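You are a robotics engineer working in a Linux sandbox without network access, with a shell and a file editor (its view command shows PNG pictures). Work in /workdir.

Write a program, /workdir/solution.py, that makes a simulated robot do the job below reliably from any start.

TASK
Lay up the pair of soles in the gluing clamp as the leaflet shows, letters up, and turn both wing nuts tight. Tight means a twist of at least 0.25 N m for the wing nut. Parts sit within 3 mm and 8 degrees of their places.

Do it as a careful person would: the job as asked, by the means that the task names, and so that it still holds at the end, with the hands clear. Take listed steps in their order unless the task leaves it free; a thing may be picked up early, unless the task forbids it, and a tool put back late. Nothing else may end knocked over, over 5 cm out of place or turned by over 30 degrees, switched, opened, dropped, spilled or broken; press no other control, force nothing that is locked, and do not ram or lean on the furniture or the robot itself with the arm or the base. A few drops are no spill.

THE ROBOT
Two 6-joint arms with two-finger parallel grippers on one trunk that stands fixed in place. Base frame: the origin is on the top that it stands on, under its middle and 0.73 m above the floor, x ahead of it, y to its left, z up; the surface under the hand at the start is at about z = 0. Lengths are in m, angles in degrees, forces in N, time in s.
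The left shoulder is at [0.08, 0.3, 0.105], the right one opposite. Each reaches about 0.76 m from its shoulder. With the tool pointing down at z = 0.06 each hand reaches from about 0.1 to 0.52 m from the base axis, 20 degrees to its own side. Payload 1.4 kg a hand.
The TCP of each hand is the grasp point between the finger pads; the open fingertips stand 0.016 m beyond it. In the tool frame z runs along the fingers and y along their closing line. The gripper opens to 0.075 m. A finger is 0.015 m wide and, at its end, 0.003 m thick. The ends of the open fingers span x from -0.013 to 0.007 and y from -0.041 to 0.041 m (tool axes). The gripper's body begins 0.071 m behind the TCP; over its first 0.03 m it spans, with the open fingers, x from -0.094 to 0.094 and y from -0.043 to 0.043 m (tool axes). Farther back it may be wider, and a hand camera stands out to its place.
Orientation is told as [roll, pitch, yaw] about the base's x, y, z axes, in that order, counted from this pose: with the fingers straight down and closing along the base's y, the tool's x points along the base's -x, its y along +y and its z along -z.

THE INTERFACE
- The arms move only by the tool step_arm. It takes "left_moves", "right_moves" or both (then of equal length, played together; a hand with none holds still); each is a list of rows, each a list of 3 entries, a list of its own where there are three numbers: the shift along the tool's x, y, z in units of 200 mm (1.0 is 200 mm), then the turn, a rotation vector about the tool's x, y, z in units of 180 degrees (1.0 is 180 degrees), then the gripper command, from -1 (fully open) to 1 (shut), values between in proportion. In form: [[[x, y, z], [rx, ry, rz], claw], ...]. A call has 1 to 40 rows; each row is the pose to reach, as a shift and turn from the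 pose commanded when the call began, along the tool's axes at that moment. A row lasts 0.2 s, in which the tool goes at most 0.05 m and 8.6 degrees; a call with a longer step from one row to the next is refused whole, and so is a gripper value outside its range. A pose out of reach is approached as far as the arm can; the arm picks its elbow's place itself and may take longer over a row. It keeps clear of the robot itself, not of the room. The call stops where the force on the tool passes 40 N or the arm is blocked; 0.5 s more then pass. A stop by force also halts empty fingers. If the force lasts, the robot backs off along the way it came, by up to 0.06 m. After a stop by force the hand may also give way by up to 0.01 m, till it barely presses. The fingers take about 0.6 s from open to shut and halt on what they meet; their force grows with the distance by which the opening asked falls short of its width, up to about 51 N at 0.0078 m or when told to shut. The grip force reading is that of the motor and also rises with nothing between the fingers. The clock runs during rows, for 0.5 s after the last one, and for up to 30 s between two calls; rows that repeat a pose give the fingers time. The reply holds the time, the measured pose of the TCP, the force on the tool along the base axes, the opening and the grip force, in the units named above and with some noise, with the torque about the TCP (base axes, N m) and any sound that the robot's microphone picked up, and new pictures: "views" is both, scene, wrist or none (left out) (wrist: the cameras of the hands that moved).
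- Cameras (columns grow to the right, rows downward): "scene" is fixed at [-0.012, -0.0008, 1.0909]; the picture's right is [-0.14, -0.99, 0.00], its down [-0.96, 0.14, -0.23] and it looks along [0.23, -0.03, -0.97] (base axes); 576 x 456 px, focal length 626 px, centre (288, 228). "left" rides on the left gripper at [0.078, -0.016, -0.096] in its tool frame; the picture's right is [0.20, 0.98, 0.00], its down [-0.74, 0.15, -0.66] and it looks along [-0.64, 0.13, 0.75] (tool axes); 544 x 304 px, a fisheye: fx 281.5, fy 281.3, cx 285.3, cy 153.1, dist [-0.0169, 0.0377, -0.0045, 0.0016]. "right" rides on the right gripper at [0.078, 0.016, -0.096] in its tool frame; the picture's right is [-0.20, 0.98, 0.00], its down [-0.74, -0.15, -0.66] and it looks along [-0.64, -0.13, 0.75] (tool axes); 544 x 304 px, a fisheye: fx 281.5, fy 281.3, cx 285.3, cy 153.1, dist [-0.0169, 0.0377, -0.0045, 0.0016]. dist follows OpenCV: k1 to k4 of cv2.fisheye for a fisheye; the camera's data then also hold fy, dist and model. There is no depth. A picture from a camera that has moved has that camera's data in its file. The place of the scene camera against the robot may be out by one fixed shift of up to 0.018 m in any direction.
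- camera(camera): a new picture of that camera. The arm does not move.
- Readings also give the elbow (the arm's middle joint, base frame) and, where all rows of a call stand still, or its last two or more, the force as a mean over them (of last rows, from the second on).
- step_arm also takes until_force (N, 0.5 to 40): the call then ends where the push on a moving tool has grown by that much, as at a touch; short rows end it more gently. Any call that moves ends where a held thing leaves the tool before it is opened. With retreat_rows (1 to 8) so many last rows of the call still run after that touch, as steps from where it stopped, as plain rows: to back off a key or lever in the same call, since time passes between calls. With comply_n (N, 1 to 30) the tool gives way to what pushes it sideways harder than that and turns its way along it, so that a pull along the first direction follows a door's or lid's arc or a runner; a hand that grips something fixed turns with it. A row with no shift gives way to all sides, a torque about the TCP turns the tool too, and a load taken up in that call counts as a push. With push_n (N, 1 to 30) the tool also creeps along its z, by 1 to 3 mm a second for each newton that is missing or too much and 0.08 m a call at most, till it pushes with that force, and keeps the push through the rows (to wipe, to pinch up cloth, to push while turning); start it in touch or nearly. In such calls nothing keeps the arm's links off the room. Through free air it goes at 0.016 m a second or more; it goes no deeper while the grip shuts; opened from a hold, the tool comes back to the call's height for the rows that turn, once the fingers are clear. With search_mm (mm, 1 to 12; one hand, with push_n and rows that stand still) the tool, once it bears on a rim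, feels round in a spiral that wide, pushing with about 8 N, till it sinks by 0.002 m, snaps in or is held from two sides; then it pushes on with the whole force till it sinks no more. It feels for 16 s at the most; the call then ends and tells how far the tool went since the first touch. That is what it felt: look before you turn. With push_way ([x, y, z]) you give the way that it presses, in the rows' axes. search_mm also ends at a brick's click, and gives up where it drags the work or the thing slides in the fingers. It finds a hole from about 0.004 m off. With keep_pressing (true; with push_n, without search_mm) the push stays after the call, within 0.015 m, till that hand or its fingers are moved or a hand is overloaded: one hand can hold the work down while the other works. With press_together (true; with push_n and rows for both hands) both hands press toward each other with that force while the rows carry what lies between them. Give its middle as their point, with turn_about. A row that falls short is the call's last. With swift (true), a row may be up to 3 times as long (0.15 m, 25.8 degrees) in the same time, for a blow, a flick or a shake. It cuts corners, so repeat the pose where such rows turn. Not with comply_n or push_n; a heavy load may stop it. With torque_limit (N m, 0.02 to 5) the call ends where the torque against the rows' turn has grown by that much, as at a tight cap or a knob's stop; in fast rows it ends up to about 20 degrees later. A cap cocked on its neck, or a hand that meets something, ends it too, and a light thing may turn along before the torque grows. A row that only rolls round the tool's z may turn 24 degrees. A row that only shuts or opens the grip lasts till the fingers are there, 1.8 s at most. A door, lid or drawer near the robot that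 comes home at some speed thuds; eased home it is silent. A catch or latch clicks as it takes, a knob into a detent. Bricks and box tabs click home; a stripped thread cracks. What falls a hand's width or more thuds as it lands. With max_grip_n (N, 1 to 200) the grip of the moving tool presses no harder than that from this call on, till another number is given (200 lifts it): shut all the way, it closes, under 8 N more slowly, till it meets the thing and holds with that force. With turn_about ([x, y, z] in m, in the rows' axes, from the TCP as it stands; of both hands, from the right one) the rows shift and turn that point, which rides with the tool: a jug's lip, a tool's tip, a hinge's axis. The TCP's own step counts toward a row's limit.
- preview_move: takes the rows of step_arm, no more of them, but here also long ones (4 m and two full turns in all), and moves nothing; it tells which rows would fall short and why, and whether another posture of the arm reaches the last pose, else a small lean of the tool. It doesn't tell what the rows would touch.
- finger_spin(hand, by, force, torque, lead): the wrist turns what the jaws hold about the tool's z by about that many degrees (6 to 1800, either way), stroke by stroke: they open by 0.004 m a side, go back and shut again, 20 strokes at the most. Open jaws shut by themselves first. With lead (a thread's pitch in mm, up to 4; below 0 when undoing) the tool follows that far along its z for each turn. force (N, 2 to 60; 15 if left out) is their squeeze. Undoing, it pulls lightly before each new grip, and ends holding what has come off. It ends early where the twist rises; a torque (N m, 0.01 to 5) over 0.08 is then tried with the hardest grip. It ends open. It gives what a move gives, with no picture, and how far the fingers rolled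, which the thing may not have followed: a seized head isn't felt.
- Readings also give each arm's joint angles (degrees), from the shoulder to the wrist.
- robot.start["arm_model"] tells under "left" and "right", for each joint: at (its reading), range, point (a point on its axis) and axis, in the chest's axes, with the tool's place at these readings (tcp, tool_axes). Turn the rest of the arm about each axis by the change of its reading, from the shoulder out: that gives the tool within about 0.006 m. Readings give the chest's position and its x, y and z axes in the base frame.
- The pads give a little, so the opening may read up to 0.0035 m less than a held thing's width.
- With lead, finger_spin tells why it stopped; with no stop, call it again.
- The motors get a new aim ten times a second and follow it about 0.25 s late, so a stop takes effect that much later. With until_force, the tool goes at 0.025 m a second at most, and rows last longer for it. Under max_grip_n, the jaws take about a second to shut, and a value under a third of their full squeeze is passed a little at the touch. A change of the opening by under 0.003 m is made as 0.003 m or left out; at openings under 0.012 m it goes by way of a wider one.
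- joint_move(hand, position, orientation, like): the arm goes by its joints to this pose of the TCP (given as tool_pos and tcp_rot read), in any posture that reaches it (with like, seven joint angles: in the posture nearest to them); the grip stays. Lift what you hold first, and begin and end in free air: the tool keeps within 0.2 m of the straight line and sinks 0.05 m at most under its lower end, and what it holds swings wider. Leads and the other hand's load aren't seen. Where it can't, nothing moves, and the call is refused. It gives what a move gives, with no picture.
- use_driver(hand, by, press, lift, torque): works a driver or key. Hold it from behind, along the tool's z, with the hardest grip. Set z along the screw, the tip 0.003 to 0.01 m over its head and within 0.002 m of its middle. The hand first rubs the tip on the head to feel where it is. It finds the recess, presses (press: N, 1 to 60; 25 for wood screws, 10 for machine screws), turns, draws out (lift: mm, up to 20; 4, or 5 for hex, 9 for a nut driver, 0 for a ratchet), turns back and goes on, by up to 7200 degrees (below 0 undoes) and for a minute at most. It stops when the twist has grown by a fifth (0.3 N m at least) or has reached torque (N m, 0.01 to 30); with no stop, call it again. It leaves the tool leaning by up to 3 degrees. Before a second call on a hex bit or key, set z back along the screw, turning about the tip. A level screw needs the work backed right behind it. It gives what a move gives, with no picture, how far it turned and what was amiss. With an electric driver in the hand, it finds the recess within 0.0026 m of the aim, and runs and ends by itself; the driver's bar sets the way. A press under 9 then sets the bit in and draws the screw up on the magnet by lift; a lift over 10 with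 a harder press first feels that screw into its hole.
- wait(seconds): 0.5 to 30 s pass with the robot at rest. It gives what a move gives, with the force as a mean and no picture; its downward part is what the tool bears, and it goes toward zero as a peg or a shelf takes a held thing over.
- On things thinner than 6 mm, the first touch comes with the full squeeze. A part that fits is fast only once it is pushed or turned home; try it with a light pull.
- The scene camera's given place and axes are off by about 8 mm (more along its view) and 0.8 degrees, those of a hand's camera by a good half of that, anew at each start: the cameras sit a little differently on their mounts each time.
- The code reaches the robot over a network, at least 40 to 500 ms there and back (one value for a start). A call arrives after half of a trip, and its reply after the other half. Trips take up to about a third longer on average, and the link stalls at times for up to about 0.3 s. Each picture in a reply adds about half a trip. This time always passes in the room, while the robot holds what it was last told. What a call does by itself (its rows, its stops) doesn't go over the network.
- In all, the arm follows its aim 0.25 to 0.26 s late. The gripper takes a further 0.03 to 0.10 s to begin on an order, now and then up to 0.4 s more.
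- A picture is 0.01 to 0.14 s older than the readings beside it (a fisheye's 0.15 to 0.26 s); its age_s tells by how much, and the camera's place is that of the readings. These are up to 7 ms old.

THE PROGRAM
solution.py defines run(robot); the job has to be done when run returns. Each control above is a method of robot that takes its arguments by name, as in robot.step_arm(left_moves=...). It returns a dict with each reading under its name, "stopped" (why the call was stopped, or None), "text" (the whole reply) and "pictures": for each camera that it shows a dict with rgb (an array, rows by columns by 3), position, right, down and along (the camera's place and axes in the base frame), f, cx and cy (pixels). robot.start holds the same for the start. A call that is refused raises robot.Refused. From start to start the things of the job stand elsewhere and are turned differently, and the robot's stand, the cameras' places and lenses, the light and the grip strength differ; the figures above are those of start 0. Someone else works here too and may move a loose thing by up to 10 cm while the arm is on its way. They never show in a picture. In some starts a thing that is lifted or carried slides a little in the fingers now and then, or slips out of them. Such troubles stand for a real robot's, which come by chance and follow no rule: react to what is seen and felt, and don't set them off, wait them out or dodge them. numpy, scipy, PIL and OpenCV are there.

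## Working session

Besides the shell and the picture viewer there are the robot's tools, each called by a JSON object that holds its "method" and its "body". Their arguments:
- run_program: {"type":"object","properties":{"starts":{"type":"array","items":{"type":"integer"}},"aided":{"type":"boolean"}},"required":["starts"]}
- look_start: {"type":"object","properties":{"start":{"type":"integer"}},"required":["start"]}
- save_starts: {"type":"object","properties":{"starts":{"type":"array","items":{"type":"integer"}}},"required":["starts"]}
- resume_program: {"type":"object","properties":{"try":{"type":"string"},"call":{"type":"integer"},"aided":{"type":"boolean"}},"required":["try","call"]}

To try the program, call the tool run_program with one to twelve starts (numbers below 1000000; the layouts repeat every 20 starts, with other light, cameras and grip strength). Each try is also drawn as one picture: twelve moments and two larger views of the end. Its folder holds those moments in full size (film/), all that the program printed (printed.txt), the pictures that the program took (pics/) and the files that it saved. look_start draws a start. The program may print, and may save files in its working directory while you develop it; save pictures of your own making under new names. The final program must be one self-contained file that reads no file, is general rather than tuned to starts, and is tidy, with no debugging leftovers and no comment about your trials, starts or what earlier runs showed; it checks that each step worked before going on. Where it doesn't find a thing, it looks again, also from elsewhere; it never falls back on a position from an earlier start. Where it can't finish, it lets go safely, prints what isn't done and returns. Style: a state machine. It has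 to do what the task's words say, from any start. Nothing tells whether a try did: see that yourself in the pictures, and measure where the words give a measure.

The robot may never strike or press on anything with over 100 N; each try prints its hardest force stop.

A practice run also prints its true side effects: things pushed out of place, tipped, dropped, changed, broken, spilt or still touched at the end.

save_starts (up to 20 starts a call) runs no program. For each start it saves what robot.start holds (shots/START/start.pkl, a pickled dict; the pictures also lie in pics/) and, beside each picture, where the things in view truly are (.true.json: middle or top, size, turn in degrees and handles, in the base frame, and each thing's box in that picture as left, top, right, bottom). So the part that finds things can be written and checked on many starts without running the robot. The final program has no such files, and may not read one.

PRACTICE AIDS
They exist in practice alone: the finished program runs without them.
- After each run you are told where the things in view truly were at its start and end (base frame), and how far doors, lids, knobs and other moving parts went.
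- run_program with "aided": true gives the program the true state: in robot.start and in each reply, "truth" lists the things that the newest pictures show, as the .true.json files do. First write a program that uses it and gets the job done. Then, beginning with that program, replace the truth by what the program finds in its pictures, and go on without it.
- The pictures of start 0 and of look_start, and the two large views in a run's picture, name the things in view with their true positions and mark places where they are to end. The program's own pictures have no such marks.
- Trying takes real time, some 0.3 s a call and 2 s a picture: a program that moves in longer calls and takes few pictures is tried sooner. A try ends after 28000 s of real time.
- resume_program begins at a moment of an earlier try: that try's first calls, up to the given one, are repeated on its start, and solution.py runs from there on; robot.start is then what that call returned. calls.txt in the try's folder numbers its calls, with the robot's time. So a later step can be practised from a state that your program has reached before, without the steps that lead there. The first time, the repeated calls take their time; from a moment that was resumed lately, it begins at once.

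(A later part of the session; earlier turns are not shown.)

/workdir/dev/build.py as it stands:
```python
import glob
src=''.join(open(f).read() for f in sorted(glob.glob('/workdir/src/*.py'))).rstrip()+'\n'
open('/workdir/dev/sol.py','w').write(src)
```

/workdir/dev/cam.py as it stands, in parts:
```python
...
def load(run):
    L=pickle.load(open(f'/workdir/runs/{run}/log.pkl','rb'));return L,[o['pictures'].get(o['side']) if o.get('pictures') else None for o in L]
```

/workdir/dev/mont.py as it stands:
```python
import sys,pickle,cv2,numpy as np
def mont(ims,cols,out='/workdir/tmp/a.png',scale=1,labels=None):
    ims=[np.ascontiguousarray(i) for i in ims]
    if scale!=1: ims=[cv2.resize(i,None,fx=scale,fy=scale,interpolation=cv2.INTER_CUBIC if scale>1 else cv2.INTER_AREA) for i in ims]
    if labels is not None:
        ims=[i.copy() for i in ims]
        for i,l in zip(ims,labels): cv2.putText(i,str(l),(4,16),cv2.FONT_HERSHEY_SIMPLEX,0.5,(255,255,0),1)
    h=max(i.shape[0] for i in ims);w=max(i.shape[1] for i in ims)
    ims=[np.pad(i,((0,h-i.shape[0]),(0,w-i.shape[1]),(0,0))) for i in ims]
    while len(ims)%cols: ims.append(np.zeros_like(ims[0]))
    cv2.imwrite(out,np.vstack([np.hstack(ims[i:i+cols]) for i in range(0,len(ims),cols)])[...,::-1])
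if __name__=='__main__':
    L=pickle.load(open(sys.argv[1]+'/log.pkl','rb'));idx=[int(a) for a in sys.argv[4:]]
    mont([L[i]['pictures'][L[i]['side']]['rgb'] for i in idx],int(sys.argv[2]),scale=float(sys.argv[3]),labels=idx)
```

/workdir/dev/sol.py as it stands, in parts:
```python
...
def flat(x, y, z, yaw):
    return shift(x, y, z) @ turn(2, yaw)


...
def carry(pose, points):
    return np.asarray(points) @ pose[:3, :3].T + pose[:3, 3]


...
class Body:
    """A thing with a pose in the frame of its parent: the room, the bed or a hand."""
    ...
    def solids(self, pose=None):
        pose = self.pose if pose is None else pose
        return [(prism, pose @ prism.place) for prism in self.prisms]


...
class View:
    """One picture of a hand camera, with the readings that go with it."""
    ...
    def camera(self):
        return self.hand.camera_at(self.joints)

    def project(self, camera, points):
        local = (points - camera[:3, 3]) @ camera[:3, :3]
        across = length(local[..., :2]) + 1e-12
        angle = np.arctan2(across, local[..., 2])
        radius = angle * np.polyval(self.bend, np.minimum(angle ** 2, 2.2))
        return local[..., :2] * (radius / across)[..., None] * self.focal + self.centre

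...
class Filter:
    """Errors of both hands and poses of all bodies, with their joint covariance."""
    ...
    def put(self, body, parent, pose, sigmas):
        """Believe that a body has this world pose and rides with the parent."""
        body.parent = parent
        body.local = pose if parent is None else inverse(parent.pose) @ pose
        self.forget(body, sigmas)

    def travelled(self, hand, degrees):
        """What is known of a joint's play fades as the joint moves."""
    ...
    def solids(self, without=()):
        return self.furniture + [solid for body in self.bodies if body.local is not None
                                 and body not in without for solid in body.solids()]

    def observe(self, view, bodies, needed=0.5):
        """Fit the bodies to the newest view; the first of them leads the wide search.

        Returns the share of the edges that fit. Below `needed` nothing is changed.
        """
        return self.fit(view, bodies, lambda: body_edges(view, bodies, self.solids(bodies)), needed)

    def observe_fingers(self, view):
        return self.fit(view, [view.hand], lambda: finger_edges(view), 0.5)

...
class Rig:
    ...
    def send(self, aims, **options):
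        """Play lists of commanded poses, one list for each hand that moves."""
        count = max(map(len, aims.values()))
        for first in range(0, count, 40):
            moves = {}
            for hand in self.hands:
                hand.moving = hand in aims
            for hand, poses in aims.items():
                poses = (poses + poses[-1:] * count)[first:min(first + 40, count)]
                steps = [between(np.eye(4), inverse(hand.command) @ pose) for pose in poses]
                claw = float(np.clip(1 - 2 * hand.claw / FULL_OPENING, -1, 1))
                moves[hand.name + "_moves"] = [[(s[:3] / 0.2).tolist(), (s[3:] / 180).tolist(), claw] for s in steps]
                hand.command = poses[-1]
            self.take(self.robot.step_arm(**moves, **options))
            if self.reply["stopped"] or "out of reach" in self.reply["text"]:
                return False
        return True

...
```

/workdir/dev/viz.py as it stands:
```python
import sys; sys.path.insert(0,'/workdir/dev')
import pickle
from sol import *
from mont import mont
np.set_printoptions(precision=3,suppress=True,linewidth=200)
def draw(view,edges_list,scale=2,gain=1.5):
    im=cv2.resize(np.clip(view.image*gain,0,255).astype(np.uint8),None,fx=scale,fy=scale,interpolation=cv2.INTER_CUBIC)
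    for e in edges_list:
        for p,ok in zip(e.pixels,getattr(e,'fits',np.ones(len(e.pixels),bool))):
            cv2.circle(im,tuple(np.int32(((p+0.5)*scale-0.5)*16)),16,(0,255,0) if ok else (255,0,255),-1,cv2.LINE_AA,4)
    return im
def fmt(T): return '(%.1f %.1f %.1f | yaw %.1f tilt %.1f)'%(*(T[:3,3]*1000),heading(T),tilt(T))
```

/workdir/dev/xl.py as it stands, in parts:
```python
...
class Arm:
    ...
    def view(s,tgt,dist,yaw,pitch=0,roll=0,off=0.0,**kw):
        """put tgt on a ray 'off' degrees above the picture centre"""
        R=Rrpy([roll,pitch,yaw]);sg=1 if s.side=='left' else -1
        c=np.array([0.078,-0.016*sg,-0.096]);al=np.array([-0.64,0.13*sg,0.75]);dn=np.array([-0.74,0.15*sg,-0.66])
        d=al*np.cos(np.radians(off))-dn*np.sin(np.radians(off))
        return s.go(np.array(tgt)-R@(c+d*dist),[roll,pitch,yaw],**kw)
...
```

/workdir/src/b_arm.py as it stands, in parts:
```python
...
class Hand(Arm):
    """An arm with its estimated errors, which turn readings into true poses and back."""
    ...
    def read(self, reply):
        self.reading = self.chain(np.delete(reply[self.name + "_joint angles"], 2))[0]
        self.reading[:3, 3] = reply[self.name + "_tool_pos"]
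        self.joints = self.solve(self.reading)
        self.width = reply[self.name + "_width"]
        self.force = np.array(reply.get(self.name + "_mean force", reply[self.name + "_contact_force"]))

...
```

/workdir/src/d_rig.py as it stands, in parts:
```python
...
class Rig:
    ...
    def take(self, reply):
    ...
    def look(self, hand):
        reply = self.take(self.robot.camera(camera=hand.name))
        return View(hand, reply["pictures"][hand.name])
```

```bash
cd /workdir && python3 - <<'E'
s=open('src/d_rig.py').read()
s=s.replace('''        reply = self.take(self.robot.camera(camera=hand.name))
        return View(hand, reply["pictures"][hand.name])''','''        return View(hand, self.robot.camera(camera=hand.name)["pictures"][hand.name])''')
open('src/d_rig.py','w').write(s)
E
python3 dev/build.py; ls start0/pics; ls runs/006_start4; cat runs/006_start4/printed.txt | head -30
```

```text
000_left.json
000_left.png
000_right.json
000_right.png
000_scene.json
000_scene.png
calls.txt
film
film.png
pics
printed.txt
solution.py
Traceback (most recent call last):
  File "solution.py", line 11, in run
    go(R,[.33,-.25,.13],0)
    ~~^^^^^^^^^^^^^^^^^^^^
  File "solution.py", line 10, in go
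    rig.move(h,[T]);v=rig.look(h);q=F.observe(v,[bed]);print(h.name,p,yaw,'q%.2f'%q,fmt(h.pose),h.errors[PLAY]);return v
                      ~~~~~~~~^^^
  File "/workdir/dev/sol.py", line 797, in look
    reply = self.take(self.robot.camera(camera=hand.name))
  File "/workdir/dev/sol.py", line 759, in take
    hand.read(reply)
    ~~~~~~~~~^^^^^^^
  File "/workdir/dev/sol.py", line 369, in read
    self.reading = self.chain(np.delete(reply[self.name + "_joint angles"], 2))[0]
                                        ~~~~~^^^^^^^^^^^^^^^^^^^^^^^^^^^^^
KeyError: 'left_joint angles'
```

View /workdir/start0/pics/000_scene.png

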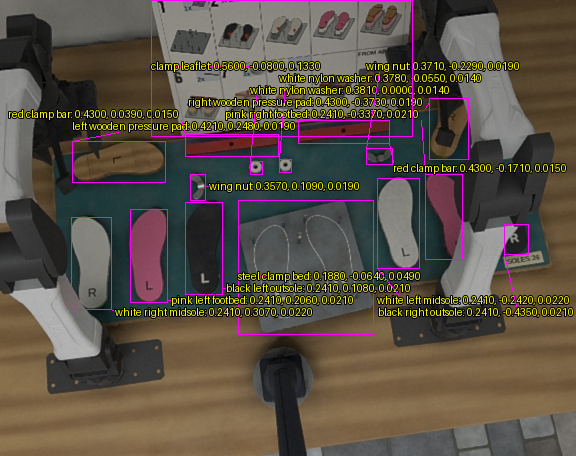

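{"method": "run_program", "body": {"starts": [4], "aided": true}}

```text
start 4: the program ran to its end; ended at 140 s after 122 calls; force stops 0; side effects: none; picture: runs/007_start4/film.png
truly, at the start (base frame, m): steel clamp bed middle [0.293, -0.116, 0.049], turned -90.0 degrees; black left outsole middle [0.291, 0.058, 0.021], turned -3.0 degrees; white left midsole middle [0.291, -0.292, 0.022], turned 2.0 degrees; pink left footbed middle [0.291, 0.156, 0.021], turned -2.0 degrees; left wooden pressure pad middle [0.452, 0.212, 0.019], turned 90.0 degrees; black right outsole middle [0.291, -0.485, 0.021], turned 3.0 degrees; white right midsole middle [0.291, 0.257, 0.022], turned -2.0 degrees; pink right footbed middle [0.291, -0.387, 0.021], turned 2.0 degrees; right wooden pressure pad middle [0.48, -0.447, 0.019], turned 136.0 degrees; red clamp bar middle [0.48, -0.011, 0.015], turned -90.0 degrees; white nylon washer middle [0.416, -0.294, 0.014], turned -126.0 degrees; red clamp bar middle [0.48, -0.221, 0.015], turned -90.0 degrees; white nylon washer middle [0.419, -0.1, 0.014], turned 26.0 degrees; wing nut middle [0.431, 0.004, 0.022], turned -90.0 degrees; wing nut middle [0.431, -0.236, 0.022], turned -90.0 degrees; teal work board middle [0.343, -0.116, 0.009], turned -90.0 degrees
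truly, at the end (base frame, m): steel clamp bed middle [0.293, -0.116, 0.049], turned -90.0 degrees; black left outsole middle [0.291, 0.058, 0.021], turned -3.0 degrees; white left midsole middle [0.291, -0.292, 0.022], turned 2.0 degrees; pink left footbed middle [0.291, 0.156, 0.021], turned -2.0 degrees; left wooden pressure pad middle [0.452, 0.212, 0.019], turned 90.0 degrees; black right outsole middle [0.291, -0.485, 0.021], turned 3.0 degrees; white right midsole middle [0.291, 0.257, 0.022], turned -2.0 degrees; pink right footbed middle [0.291, -0.387, 0.021], turned 2.0 degrees; right wooden pressure pad middle [0.48, -0.447, 0.019], turned 136.0 degrees; red clamp bar middle [0.48, -0.011, 0.015], turned -90.0 degrees; white nylon washer middle [0.416, -0.294, 0.014], turned -126.0 degrees; red clamp bar middle [0.48, -0.221, 0.015], turned -90.0 degrees; white nylon washer middle [0.419, -0.1, 0.014], turned 26.0 degrees; wing nut middle [0.431, 0.004, 0.022], turned -90.0 degrees; wing nut middle [0.431, -0.236, 0.022], turned -90.0 degrees; teal work board middle [0.343, -0.116, 0.009], turned -90.0 degrees
0.44   0.285  1.8  ] [1.2 0.8 0.1]
2 0 read [-0.912 -0.689 -0.114] true [-0.914  0.09   0.706] [1.4 1.9 0.7]
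2 -1 read [-0.612 -0.289 -0.114] true [-0.552  0.287  0.778] [-1.9 -1.4 -0.6]
2 -2 read [-0.312 -0.089 -1.914] true [-0.148  0.565 -1.067] [-0.5 -0.7 -0.5]
2 -1.5 read [-0.612 -0.289 -2.114] true [-0.428  0.37  -1.373] [2.1 1.4 0.9]
2 -1 read [-0.612 -0.389 -2.114] true [-0.494  0.319 -1.4  ] [1.2 1.2 0.5]
2 -0.5 read [-0.012 -0.489 -1.614] true [-0.221  0.519 -0.875] [-0.8 -0.6 -0.9]
2 0 read [ 0.788 -0.389 -1.014] true [0.604 0.943 0.057] [-1.7 -0.2 -0.7]
right [0.425, -0.236, 0.055] 0 q1.00 (426.2 -233.1 57.2 | yaw 179.4 tilt 179.2) [ 0.133  0.002 -0.154  0.141  0.078  0.167]
right [0.425, -0.236, 0.055] 90 q0.89 (423.5 -236.8 53.4 | yaw -90.3 tilt 179.7) [ 0.057  0.039 -0.055  0.076  0.057  0.077]
right [0.425, -0.236, 0.055] 0 q0.85 (423.9 -237.8 54.3 | yaw -179.5 tilt 140.6) [-0.046 -0.02   0.02   0.125  0.07  -0.131]
right [0.425, -0.236, 0.055] 45 q0.80 (425.3 -234.7 55.8 | yaw -135.1 tilt 160.0) [ 0.023 -0.035  0.054 -0.034 -0.073 -0.016]
right [0.33, -0.3, 0.13] 0 q0.94 (331.1 -297.0 130.5 | yaw -179.5 tilt 179.5) [ 0.219 -0.021 -0.025 -0.045 -0.239  0.052]
left [0.33, 0.2, 0.13] 0 q0.98 (336.3 190.0 136.6 | yaw -179.3 tilt 176.9) [ 0.008 -0.006 -0.007 -0.014 -0.007  0.016]
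left [0.3, 0.02, 0.115] -30 q0.99 (296.8 16.1 113.7 | yaw 150.0 tilt 179.8) [ 0.144  0.02   0.106  0.011 -0.023  0.018]
left [0.3, 0.02, 0.115] -60 q0.96 (299.4 20.4 113.8 | yaw 120.4 tilt 179.7) [ 0.132  0.063  0.179 -0.01  -0.004  0.082]
left [0.3, 0.02, 0.115] -90 q0.97 (299.1 19.6 115.6 | yaw 90.2 tilt 179.9) [ 0.139  0.046  0.102 -0.03  -0.007  0.044]
left [0.3, 0.02, 0.115] -120 q0.92 (299.2 19.6 114.4 | yaw 59.9 tilt 179.9) [ 0.2    0.042  0.075 -0.022 -0.029 -0.004]
unreach [0.42, 0.014, 0.055] -90
left [0.42, 0.014, 0.055] -90 q0.62 (420.9 17.4 56.0 | yaw 89.4 tilt 140.0) [-0.089 -0.009  0.047  0.047 -0.024 -0.05 ]
left [0.42, 0.014, 0.055] -10 q0.82 (419.6 13.4 57.2 | yaw 169.0 tilt 139.8) [ 0.088 -0.106  0.029  0.091  0.085 -0.232]
left [0.33, 0.1, 0.12] -30 q0.98 (329.8 99.2 120.6 | yaw 150.4 tilt 179.8) [ 0.085 -0.072  0.005 -0.005  0.011 -0.054]
[ 1.012 -1.803  1.374 -3.378 -0.164  1.359  0.036  0.063  0.047  0.001 -0.004 -0.005  0.52  -0.119 -0.232  0.085 -0.072  0.005 -0.005  0.011 -0.054] [-1.722  1.31  -0.583  1.632 -1.926  0.325 -0.065 -0.007  0.084  0.001 -0.005 -0.003  0.125  0.253  0.13   0.226 -0.028 -0.011 -0.034 -0.247  0.054] 89.99748682975769
```

```bash
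cd /workdir && head -50 runs/007_start4/printed.txt; python3 - <<'E'
import sys; sys.path.insert(0,'dev')
from viz import *
L=pickle.load(open('runs/007_start4/log.pkl','rb'))
pics=[(i,list(o['pictures'].values())[0]) for i,(n,k,o) in enumerate(L) if n=='camera']
print([i for i,_ in pics])
print(L[1][2]['text']); print(L[2][2]['text']); print(L[2][2].keys(), pics[0][1].keys())
print([round(o['clock'],2) for n,k,o in L if 'clock' in o][:30])
sel=pics[47:51]+pics[57:59]
mont([np.clip(p['rgb']*1.5,0,255).astype(np.uint8) for i,p in sel],2,scale=1.6,labels=[i for i,_ in sel])
E
```

```text
right [0.33, -0.25, 0.13] 0 q1.00 (326.6 -253.6 130.7 | yaw 179.1 tilt 177.3) [-0.018  0.005 -0.008  0.016 -0.018 -0.008]
right [0.26, -0.14, 0.135] 0 q0.94 (254.8 -138.5 133.9 | yaw 179.7 tilt 179.0) [ 0.017  0.042  0.117  0.044 -0.    -0.042]
right [0.26, -0.14, 0.135] 45 q0.96 (260.7 -141.4 134.8 | yaw -135.2 tilt 179.9) [-0.208  0.064  0.108  0.028  0.116 -0.073]
right [0.26, -0.14, 0.135] 90 q0.99 (259.7 -140.1 134.6 | yaw -90.0 tilt 179.8) [-0.149  0.06   0.119  0.025  0.119 -0.114]
right [0.26, -0.14, 0.135] 120 q1.00 (259.7 -141.3 135.1 | yaw -60.2 tilt 179.9) [-0.116  0.031  0.132  0.021  0.1   -0.048]
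right [0.28, -0.12, 0.11] 0 q0.94 (279.3 -119.4 109.7 | yaw -179.5 tilt 179.7) [ 0.097  0.029  0.031  0.052  0.114 -0.09 ]
0 1 read [ 0.388  0.211 -0.214] true [0.507 1.24  0.633] [-1.5 -1.2 -0.7]
0 2 read [ 1.788  0.711 -0.014] true [1.547 1.763 0.702] [-1.7 -0.5 -1.1]
0 3 read [ 3.488  0.611 -0.014] true [3.065 1.93  0.779] [-2.8 -1.2 -1.7]
0 4 read [ 3.488  0.611 -0.014] true [3.135 2.004 0.822] [-2.6 -1.1  0.1]
0 3 read [3.088 1.011 0.086] true [3.131 2.041 0.852] [0.4 0.  0.2]
0 2 read [2.288 1.011 0.086] true [2.645 1.747 0.56 ] [1.9 1.4 0.2]
0 1 read [ 1.088  0.411 -0.214] true [1.415 1.07  0.254] [1.8 2.  0.8]
0 0 read [ 0.288  0.411 -0.714] true [0.458 0.743 0.012] [2.1 1.7 0.9]
0 -1 read [-0.212  0.411 -0.114] true [0.197 0.668 0.699] [2.4 2.1 0. ]
0 -2 read [-1.612 -0.089 -0.514] true [-1.289  0.285  0.273] [1.4 1.4 0.6]
0 -1.5 read [-1.612 -0.089 -0.514] true [-1.352  0.312  0.273] [1.7 0.7 0.6]
0 -1 read [-1.012 -0.489 -0.114] true [-1.118  0.414  0.688] [1.5 1.4 0.7]
0 -0.5 read [-1.112 -0.489 -0.114] true [-1.051  0.498  0.693] [ 1.4  1.  -0.1]
0 0 read [-0.712 -0.789 -0.214] true [-1.092  0.489  0.709] [-0.7 -0.8 -1.4]
1 1 read [-0.312  0.111 -0.214] true [-0.369  1.065  0.798] [-1.6 -1.6 -1.5]
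1 2 read [-0.212  1.811 -0.314] true [0.062 1.924 0.783] [-1.8 -1.8 -1.2]
1 3 read [-0.412  2.111 -0.014] true [0.084 2.501 0.89 ] [-1.7 -2.1 -1.7]
1 4 read [-0.212  2.911  0.086] true [0.438 3.297 0.978] [-2.1 -1.4 -0.6]
1 3 read [0.088 2.611 0.186] true [0.398 3.234 1.014] [-1.2 -1.1 -0.2]
1 2 read [0.388 2.111 0.186] true [0.447 3.152 0.984] [1.  0.  0.2]
1 1 read [0.888 1.411 0.186] true [0.747 2.61  0.955] [0.6 1.8 0.7]
1 0 read [ 0.188  0.211 -0.314] true [-0.02   1.723  0.614] [ 0.6  0.1 -0.8]
1 -1 read [ 0.488 -0.989 -0.514] true [-0.189  0.677  0.266] [2.4 1.4 0.2]
1 -2 read [-0.012 -1.789 -0.714] true [-0.441 -0.184  0.004] [2.3 1.  0.1]
1 -1.5 read [-0.112 -1.889 -0.714] true [-0.562 -0.255  0.004] [1.4 1.6 0.9]
1 -1 read [-0.212 -1.089 -0.714] true [-0.5   -0.182 -0.074] [ 1.9 -0.6  0.8]
1 -0.5 read [ 0.188 -0.589  0.086] true [0.232 0.324 0.843] [1.3 1.  1.5]
1 0 read [ 0.188 -0.089  0.086] true [0.597 0.583 0.849] [1.8 0.7 0.4]
2 1 read [0.388 0.011 0.686] true [0.543 0.654 1.491] [-0.7 -1.  -0.2]
2 2 read [-0.112  0.411  1.386] true [0.241 0.666 2.211] [ 0.  -1.3 -1.6]
2 3 read [-0.112  0.211  2.386] true [0.339 0.791 2.997] [-0.5 -0.9 -0.6]
2 4 read [-0.212  0.411  3.686] true [0.23  0.874 4.539] [1.8 0.9 0.1]
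2 3 read [-0.112 -0.489  2.886] true [-0.233  0.5    3.629] [0.9 0.6 0.1]
2 2 read [-0.212 -0.589  1.786] true [-0.405  0.373  2.764] [1.  1.  1.4]
2 1 read [-0.312 -0.689  0.886] true [-0.44   0.285  1.8  ] [1.2 0.8 0.1]
2 0 read [-0.912 -0.689 -0.114] true [-0.914  0.09   0.706] [1.4 1.9 0.7]
2 -1 read [-0.612 -0.289 -0.114] true [-0.552  0.287  0.778] [-1.9 -1.4 -0.6]
2 -2 read [-0.312 -0.089 -1.914] true [-0.148  0.565 -1.067] [-0.5 -0.7 -0.5]
2 -1.5 read [-0.612 -0.289 -2.114] true [-0.428  0.37  -1.373] [2.1 1.4 0.9]
2 -1 read [-0.612 -0.389 -2.114] true [-0.494  0.319 -1.4  ] [1.2 1.2 0.5]
2 -0.5 read [-0.012 -0.489 -1.614] true [-0.221  0.519 -0.875] [-0.8 -0.6 -0.9]
2 0 read [ 0.788 -0.389 -1.014] true [0.604 0.943 0.057] [-1.7 -0.2 -0.7]
right [0.425, -0.236, 0.055] 0 q1.00 (426.2 -233.1 57.2 | yaw 179.4 tilt 179.2) [ 0.133  0.002 -0.154  0.141  0.078  0.167]
right [0.425, -0.236, 0.055] 90 q0.89 (423.5 -236.8 53.4 | yaw -90.3 tilt 179.7) [ 0.057  0.039 -0.055  0.076  0.057  0.077]
[2, 4, 6, 8, 10, 12, 14, 16, 18, 20, 22, 24, 26, 28, 30, 32, 34, 36, 38, 40, 42, 44, 46, 48, 50, 52, 54, 56, 58, 60, 62, 64, 66, 68, 70, 72, 74, 76, 78, 80, 82, 84, 86, 88, 90, 92, 94, 96, 98, 100, 102, 104, 106, 108, 110, 112, 114, 116, 118, 120, 122]
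clock: 1.6
left_tool_pos: [0.3968, 0.2975, 0.1326]
left_tcp_rot: [-0.2, 0.3, 0.1]
left_contact_force: [-0.8, 0.4, 0.2]
left_torque: [-0.01, 0.01, -0.03]
left_width: 0.075
left_grip_force: 0.1
left_joint angles: [0.2, 24.9, 0.0, 72.4, 82.9, 89.8, 0.4]
left_elbow: [0.1912, 0.2989, 0.344]
right_tool_pos: [0.3294, -0.2494, 0.1301]
right_tcp_rot: [0.0, 0.2, 0.0]
right_contact_force: [-0.6, 0.4, 0.0]
right_torque: [0.01, -0.03, 0.0]
right_width: 0.075
right_grip_force: 0.1
right_joint angles: [9.2, 10.1, 0.0, 92.5, 77.6, 89.9, 9.1]
right_elbow: [0.125, -0.289, 0.365]
right joints allow a turn about the tool's z of: [110.0, -130.0]
chest position: [-0.0001, 0.0002, 0.105]
chest axes: [[1.0, 0.0, 0.0], [0.0, 1.0, 0.0], [0.0, 0.0, 1.0]]
taken
dict_keys(['stopped', 'text', 'taken', 'truth', 'pictures']) dict_keys(['position', 'right', 'down', 'along', 'f', 'cx', 'cy', 'fy', 'dist', 'model', 'age_s', 'rgb'])
[0.0, 1.6, 4.2, 7.2, 10.2, 12.8, 17.5, 19.4, 21.3, 23.3, 25.2, 27.2, 29.1, 31.1, 33.0, 34.9, 36.9, 38.8, 40.8, 42.7, 44.6, 46.5, 48.5, 50.4, 52.3, 54.3, 56.2, 58.2, 60.1, 62.0]
```

View /workdir/tmp/a.png

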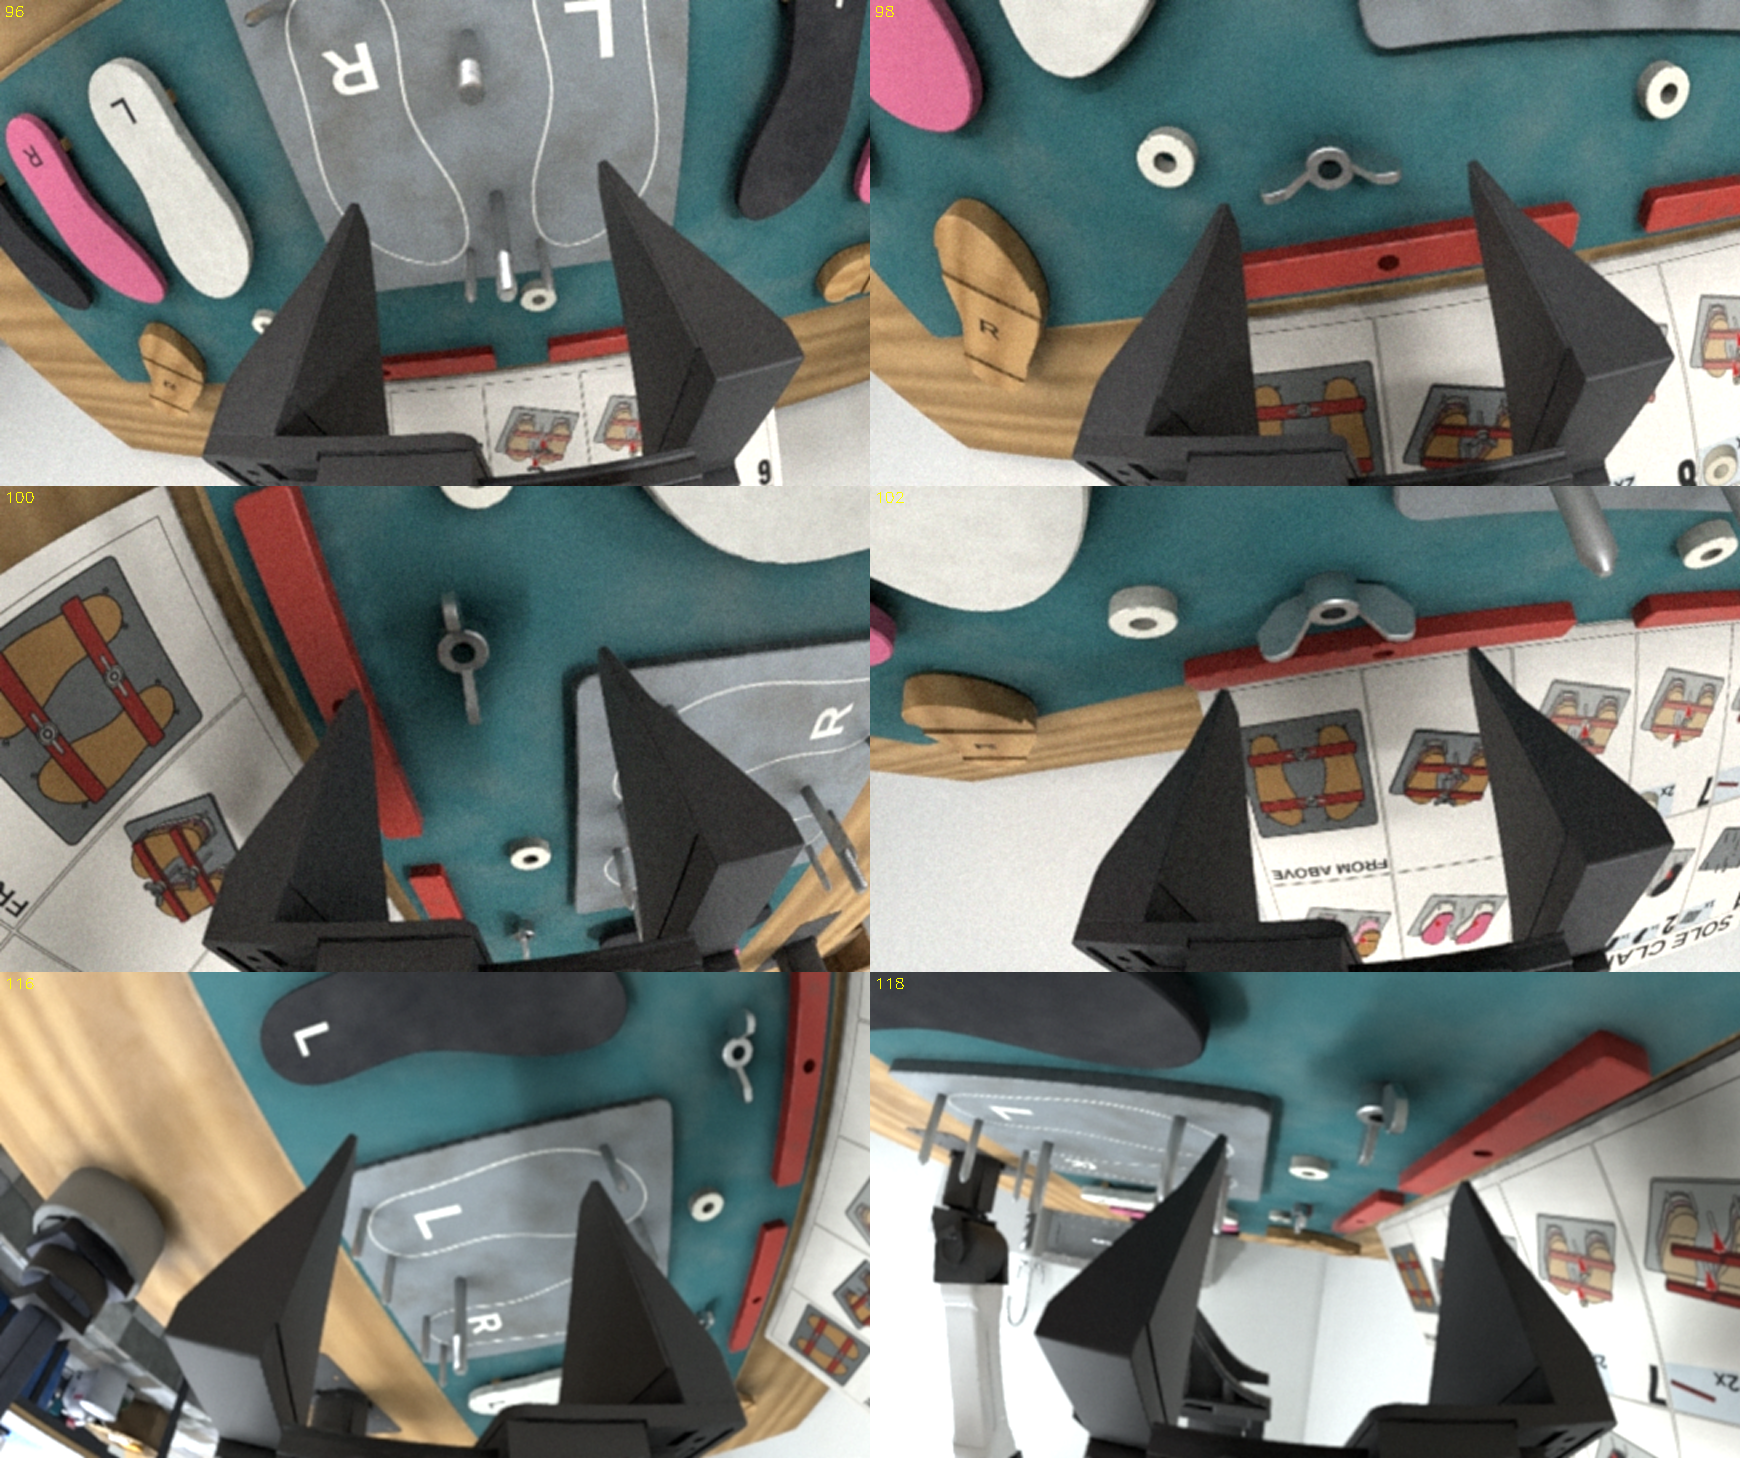

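```bash
cd /workdir && cat > dev/replay.py <<'E'
from viz import *
def replay(run, bodies_fn=None, stop=None):
    """yield (idx, view) with hands updated from the log"""
    L=pickle.load(open(run+'/log.pkl','rb'))
    start=L[0][2]
    H=[Hand(1,start),Hand(-1,start)]
    return L,start,H
def crop(view,P,half=40,scale=8,gain=1.6,lines=()):
    cam=view.camera;c=view.project(cam,np.array([P]))[0];x0,y0=int(c[0])-half,int(c[1])-half*2//3
    M=np.float32([[scale,0,-(x0)*scale+ (scale-1)/2],[0,scale,-(y0)*scale+(scale-1)/2]])
    im=cv2.warpAffine(np.clip(view.image*gain,0,255).astype(np.uint8),M,(2*half*scale,half*4//3*scale),flags=cv2.INTER_CUBIC)
    for pts in lines:
        q=view.project(cam,pts)@M[:,:2].T+M[:,2]
        cv2.polylines(im,[np.int32(q*16)],True,(255,0,255),1,cv2.LINE_AA,4)
    return im
def wire(body):
    out=[]
    for p,T in body.solids():
        for r in p.rings:
            for z in (p.low,p.high): out.append(carry(T,np.c_[r,np.full(len(r),z)]))
    return out
E
cat > tmp/t1.py <<'E'
import sys; sys.path.insert(0,'/workdir/dev')
from replay import *
L,start,H=replay('runs/007_start4')
bed=Body('bed','bed');board=Body('board','board');nut=Body('n','nut');w=Body('w','washer');w2=Body('w2','washer');bar=Body('b','bar');mid=Body('m','midsole',1)
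F=Filter(H,[bed,board,nut,w,w2,bar,mid])
F.put(bed,None,flat(.293,-.116,.01,0),[.001,.001,2e-4,.05,.05,.5]);F.put(board,None,flat(.343,-.116,0,0),[.003,.003,2e-4,.05,.05,.3])
s=[3e-4,3e-4,1e-4,.05,.05,.5]
F.put(nut,None,flat(.431,-.236,.01,90),s);F.put(w,None,flat(.416,-.294,.01,0),s);F.put(w2,None,flat(.419,-.1,.01,0),s);F.put(bar,None,flat(.48,-.221,.01,90),s);F.put(mid,None,flat(.291,-.292,.017,2),[.002,.002,1e-4,.05,.05,1])
print([t for t in start['truth'] if 'nut' in t['name'] or 'leaf' in t['name']])
V={}
for i,(n,k,o) in enumerate(L[1:105],1):
    if n=='step_arm':
        for h in H:
            b=h.joints;h.read(o)
            if np.abs(h.joints-b).max()>.3:F.travelled(h,h.joints-b)
    elif n=='camera' and (i<14 or i>94):
        h=H[k['camera']=='right'];v=View(h,o['pictures'][h.name]);q=F.observe(v,[bed,w,w2,bar,mid]);F.observe_fingers(v);print(i,q)
        if i>96: V[i]=(v,v.camera)
import copy
class FV(View):
    camera=None
out={}
for i,(v,c) in V.items():
    f=FV.__new__(FV);f.__dict__=dict(v.__dict__);f.camera=c;out[i]=f
ims=[crop(v,[.431,-.236,.02],60,7,lines=wire(nut)) for v in out.values()]
mont(ims,2)
pickle.dump({i:(v.image,v.camera,v.focal,v.centre,v.bend) for i,v in out.items()},open('tmp/nutviews.pkl','wb'))
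E
python3 tmp/t1.py
```

```text
[{'name': 'wing nut', 'centre': [0.431, 0.004, 0.022], 'size': [0.049, 0.017, 0.023], 'yaw': -90.0, 'tilt': 0, 'foot_top_z': [0.01, 0.033]}, {'name': 'wing nut', 'centre': [0.431, -0.236, 0.022], 'size': [0.049, 0.017, 0.023], 'yaw': -90.0, 'tilt': 0, 'foot_top_z': [0.01, 0.033]}]
2 0.8927738927738927
4 0.9866962305986696
6 0.9785575048732943
8 0.8321167883211679
10 0.9930795847750865
12 0.9811320754716981
96 0.9835680751173709
98 0.8237179487179487
100 0.8265582655826558
102 0.844776119402985
104 0.6577017114914425
```

View /workdir/tmp/a.png

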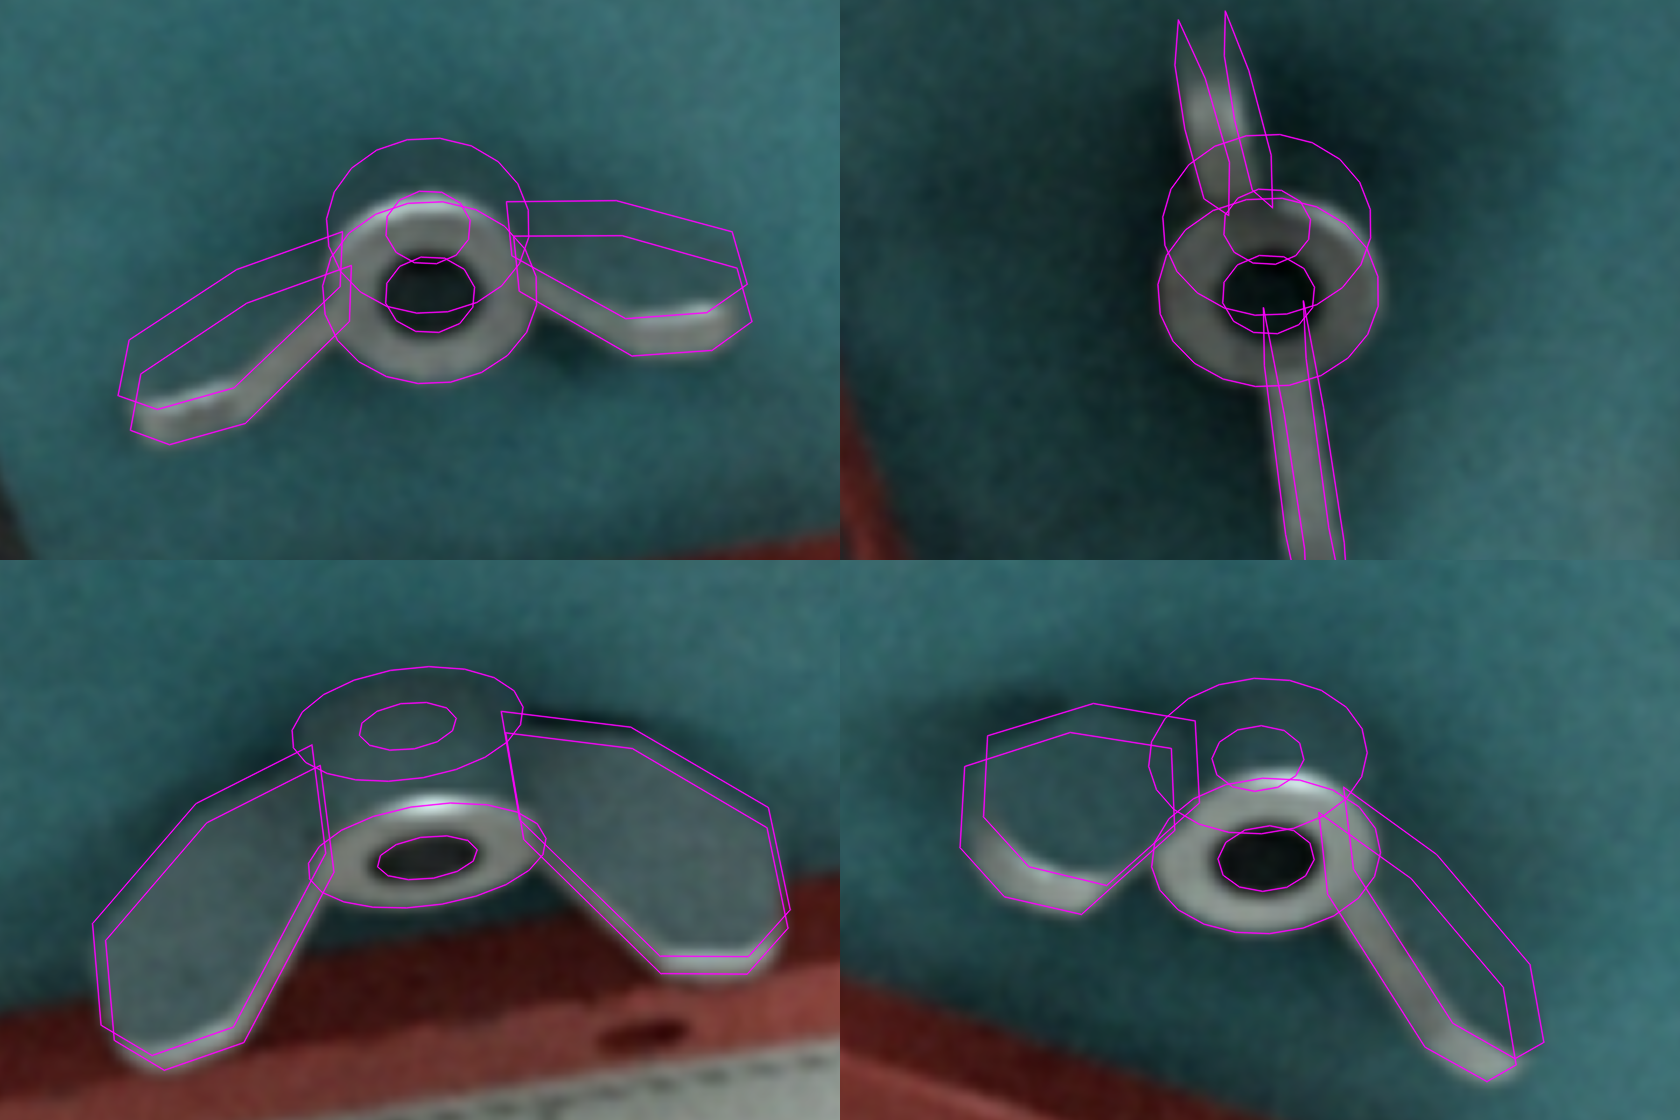

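```bash
cd /workdir && python3 - <<'E'
import sys; sys.path.insert(0,'dev')
from viz import *
L=pickle.load(open('runs/004_start3/log.pkl','rb'))
ims=[np.clip(L[i]['pictures'][L[i]['side']]['rgb']*1.4,0,255).astype(np.uint8) for i in (23,24,25,27,28,32)]
mont(ims,2,scale=1.7)
import json
print([ (t['name'],t['centre'],t['size'],t.get('foot_top_z')) for t in pickle.load(open('runs/007_start4/log.pkl','rb'))[0][2]['truth']])
E
```

```text
[('steel clamp bed', [0.293, -0.116, 0.049], [0.2, 0.2, 0.078], [0.01, 0.088]), ('black left outsole', [0.291, 0.058, 0.021], [0.165, 0.067, 0.008], [0.017, 0.025]), ('white left midsole', [0.291, -0.292, 0.022], [0.165, 0.067, 0.01], [0.017, 0.027]), ('pink left footbed', [0.291, 0.156, 0.021], [0.165, 0.067, 0.008], [0.017, 0.025]), ('left wooden pressure pad', [0.452, 0.212, 0.019], [0.165, 0.067, 0.017], [0.01, 0.027]), ('black right outsole', [0.291, -0.485, 0.021], [0.165, 0.067, 0.008], [0.017, 0.025]), ('white right midsole', [0.291, 0.257, 0.022], [0.165, 0.067, 0.01], [0.017, 0.027]), ('pink right footbed', [0.291, -0.387, 0.021], [0.165, 0.067, 0.008], [0.017, 0.025]), ('right wooden pressure pad', [0.48, -0.447, 0.019], [0.165, 0.067, 0.017], [0.01, 0.027]), ('red clamp bar', [0.48, -0.011, 0.015], [0.17, 0.02, 0.01], [0.01, 0.02]), ('white nylon washer', [0.416, -0.294, 0.014], [0.022, 0.022, 0.008], [0.01, 0.018]), ('red clamp bar', [0.48, -0.221, 0.015], [0.17, 0.02, 0.01], [0.01, 0.02]), ('white nylon washer', [0.419, -0.1, 0.014], [0.022, 0.022, 0.008], [0.01, 0.018]), ('wing nut', [0.431, 0.004, 0.022], [0.049, 0.017, 0.023], [0.01, 0.033]), ('wing nut', [0.431, -0.236, 0.022], [0.049, 0.017, 0.023], [0.01, 0.033]), ('teal work board', [0.343, -0.116, 0.009], [0.88, 0.33, 0.017], [0.0, 0.017])]
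```

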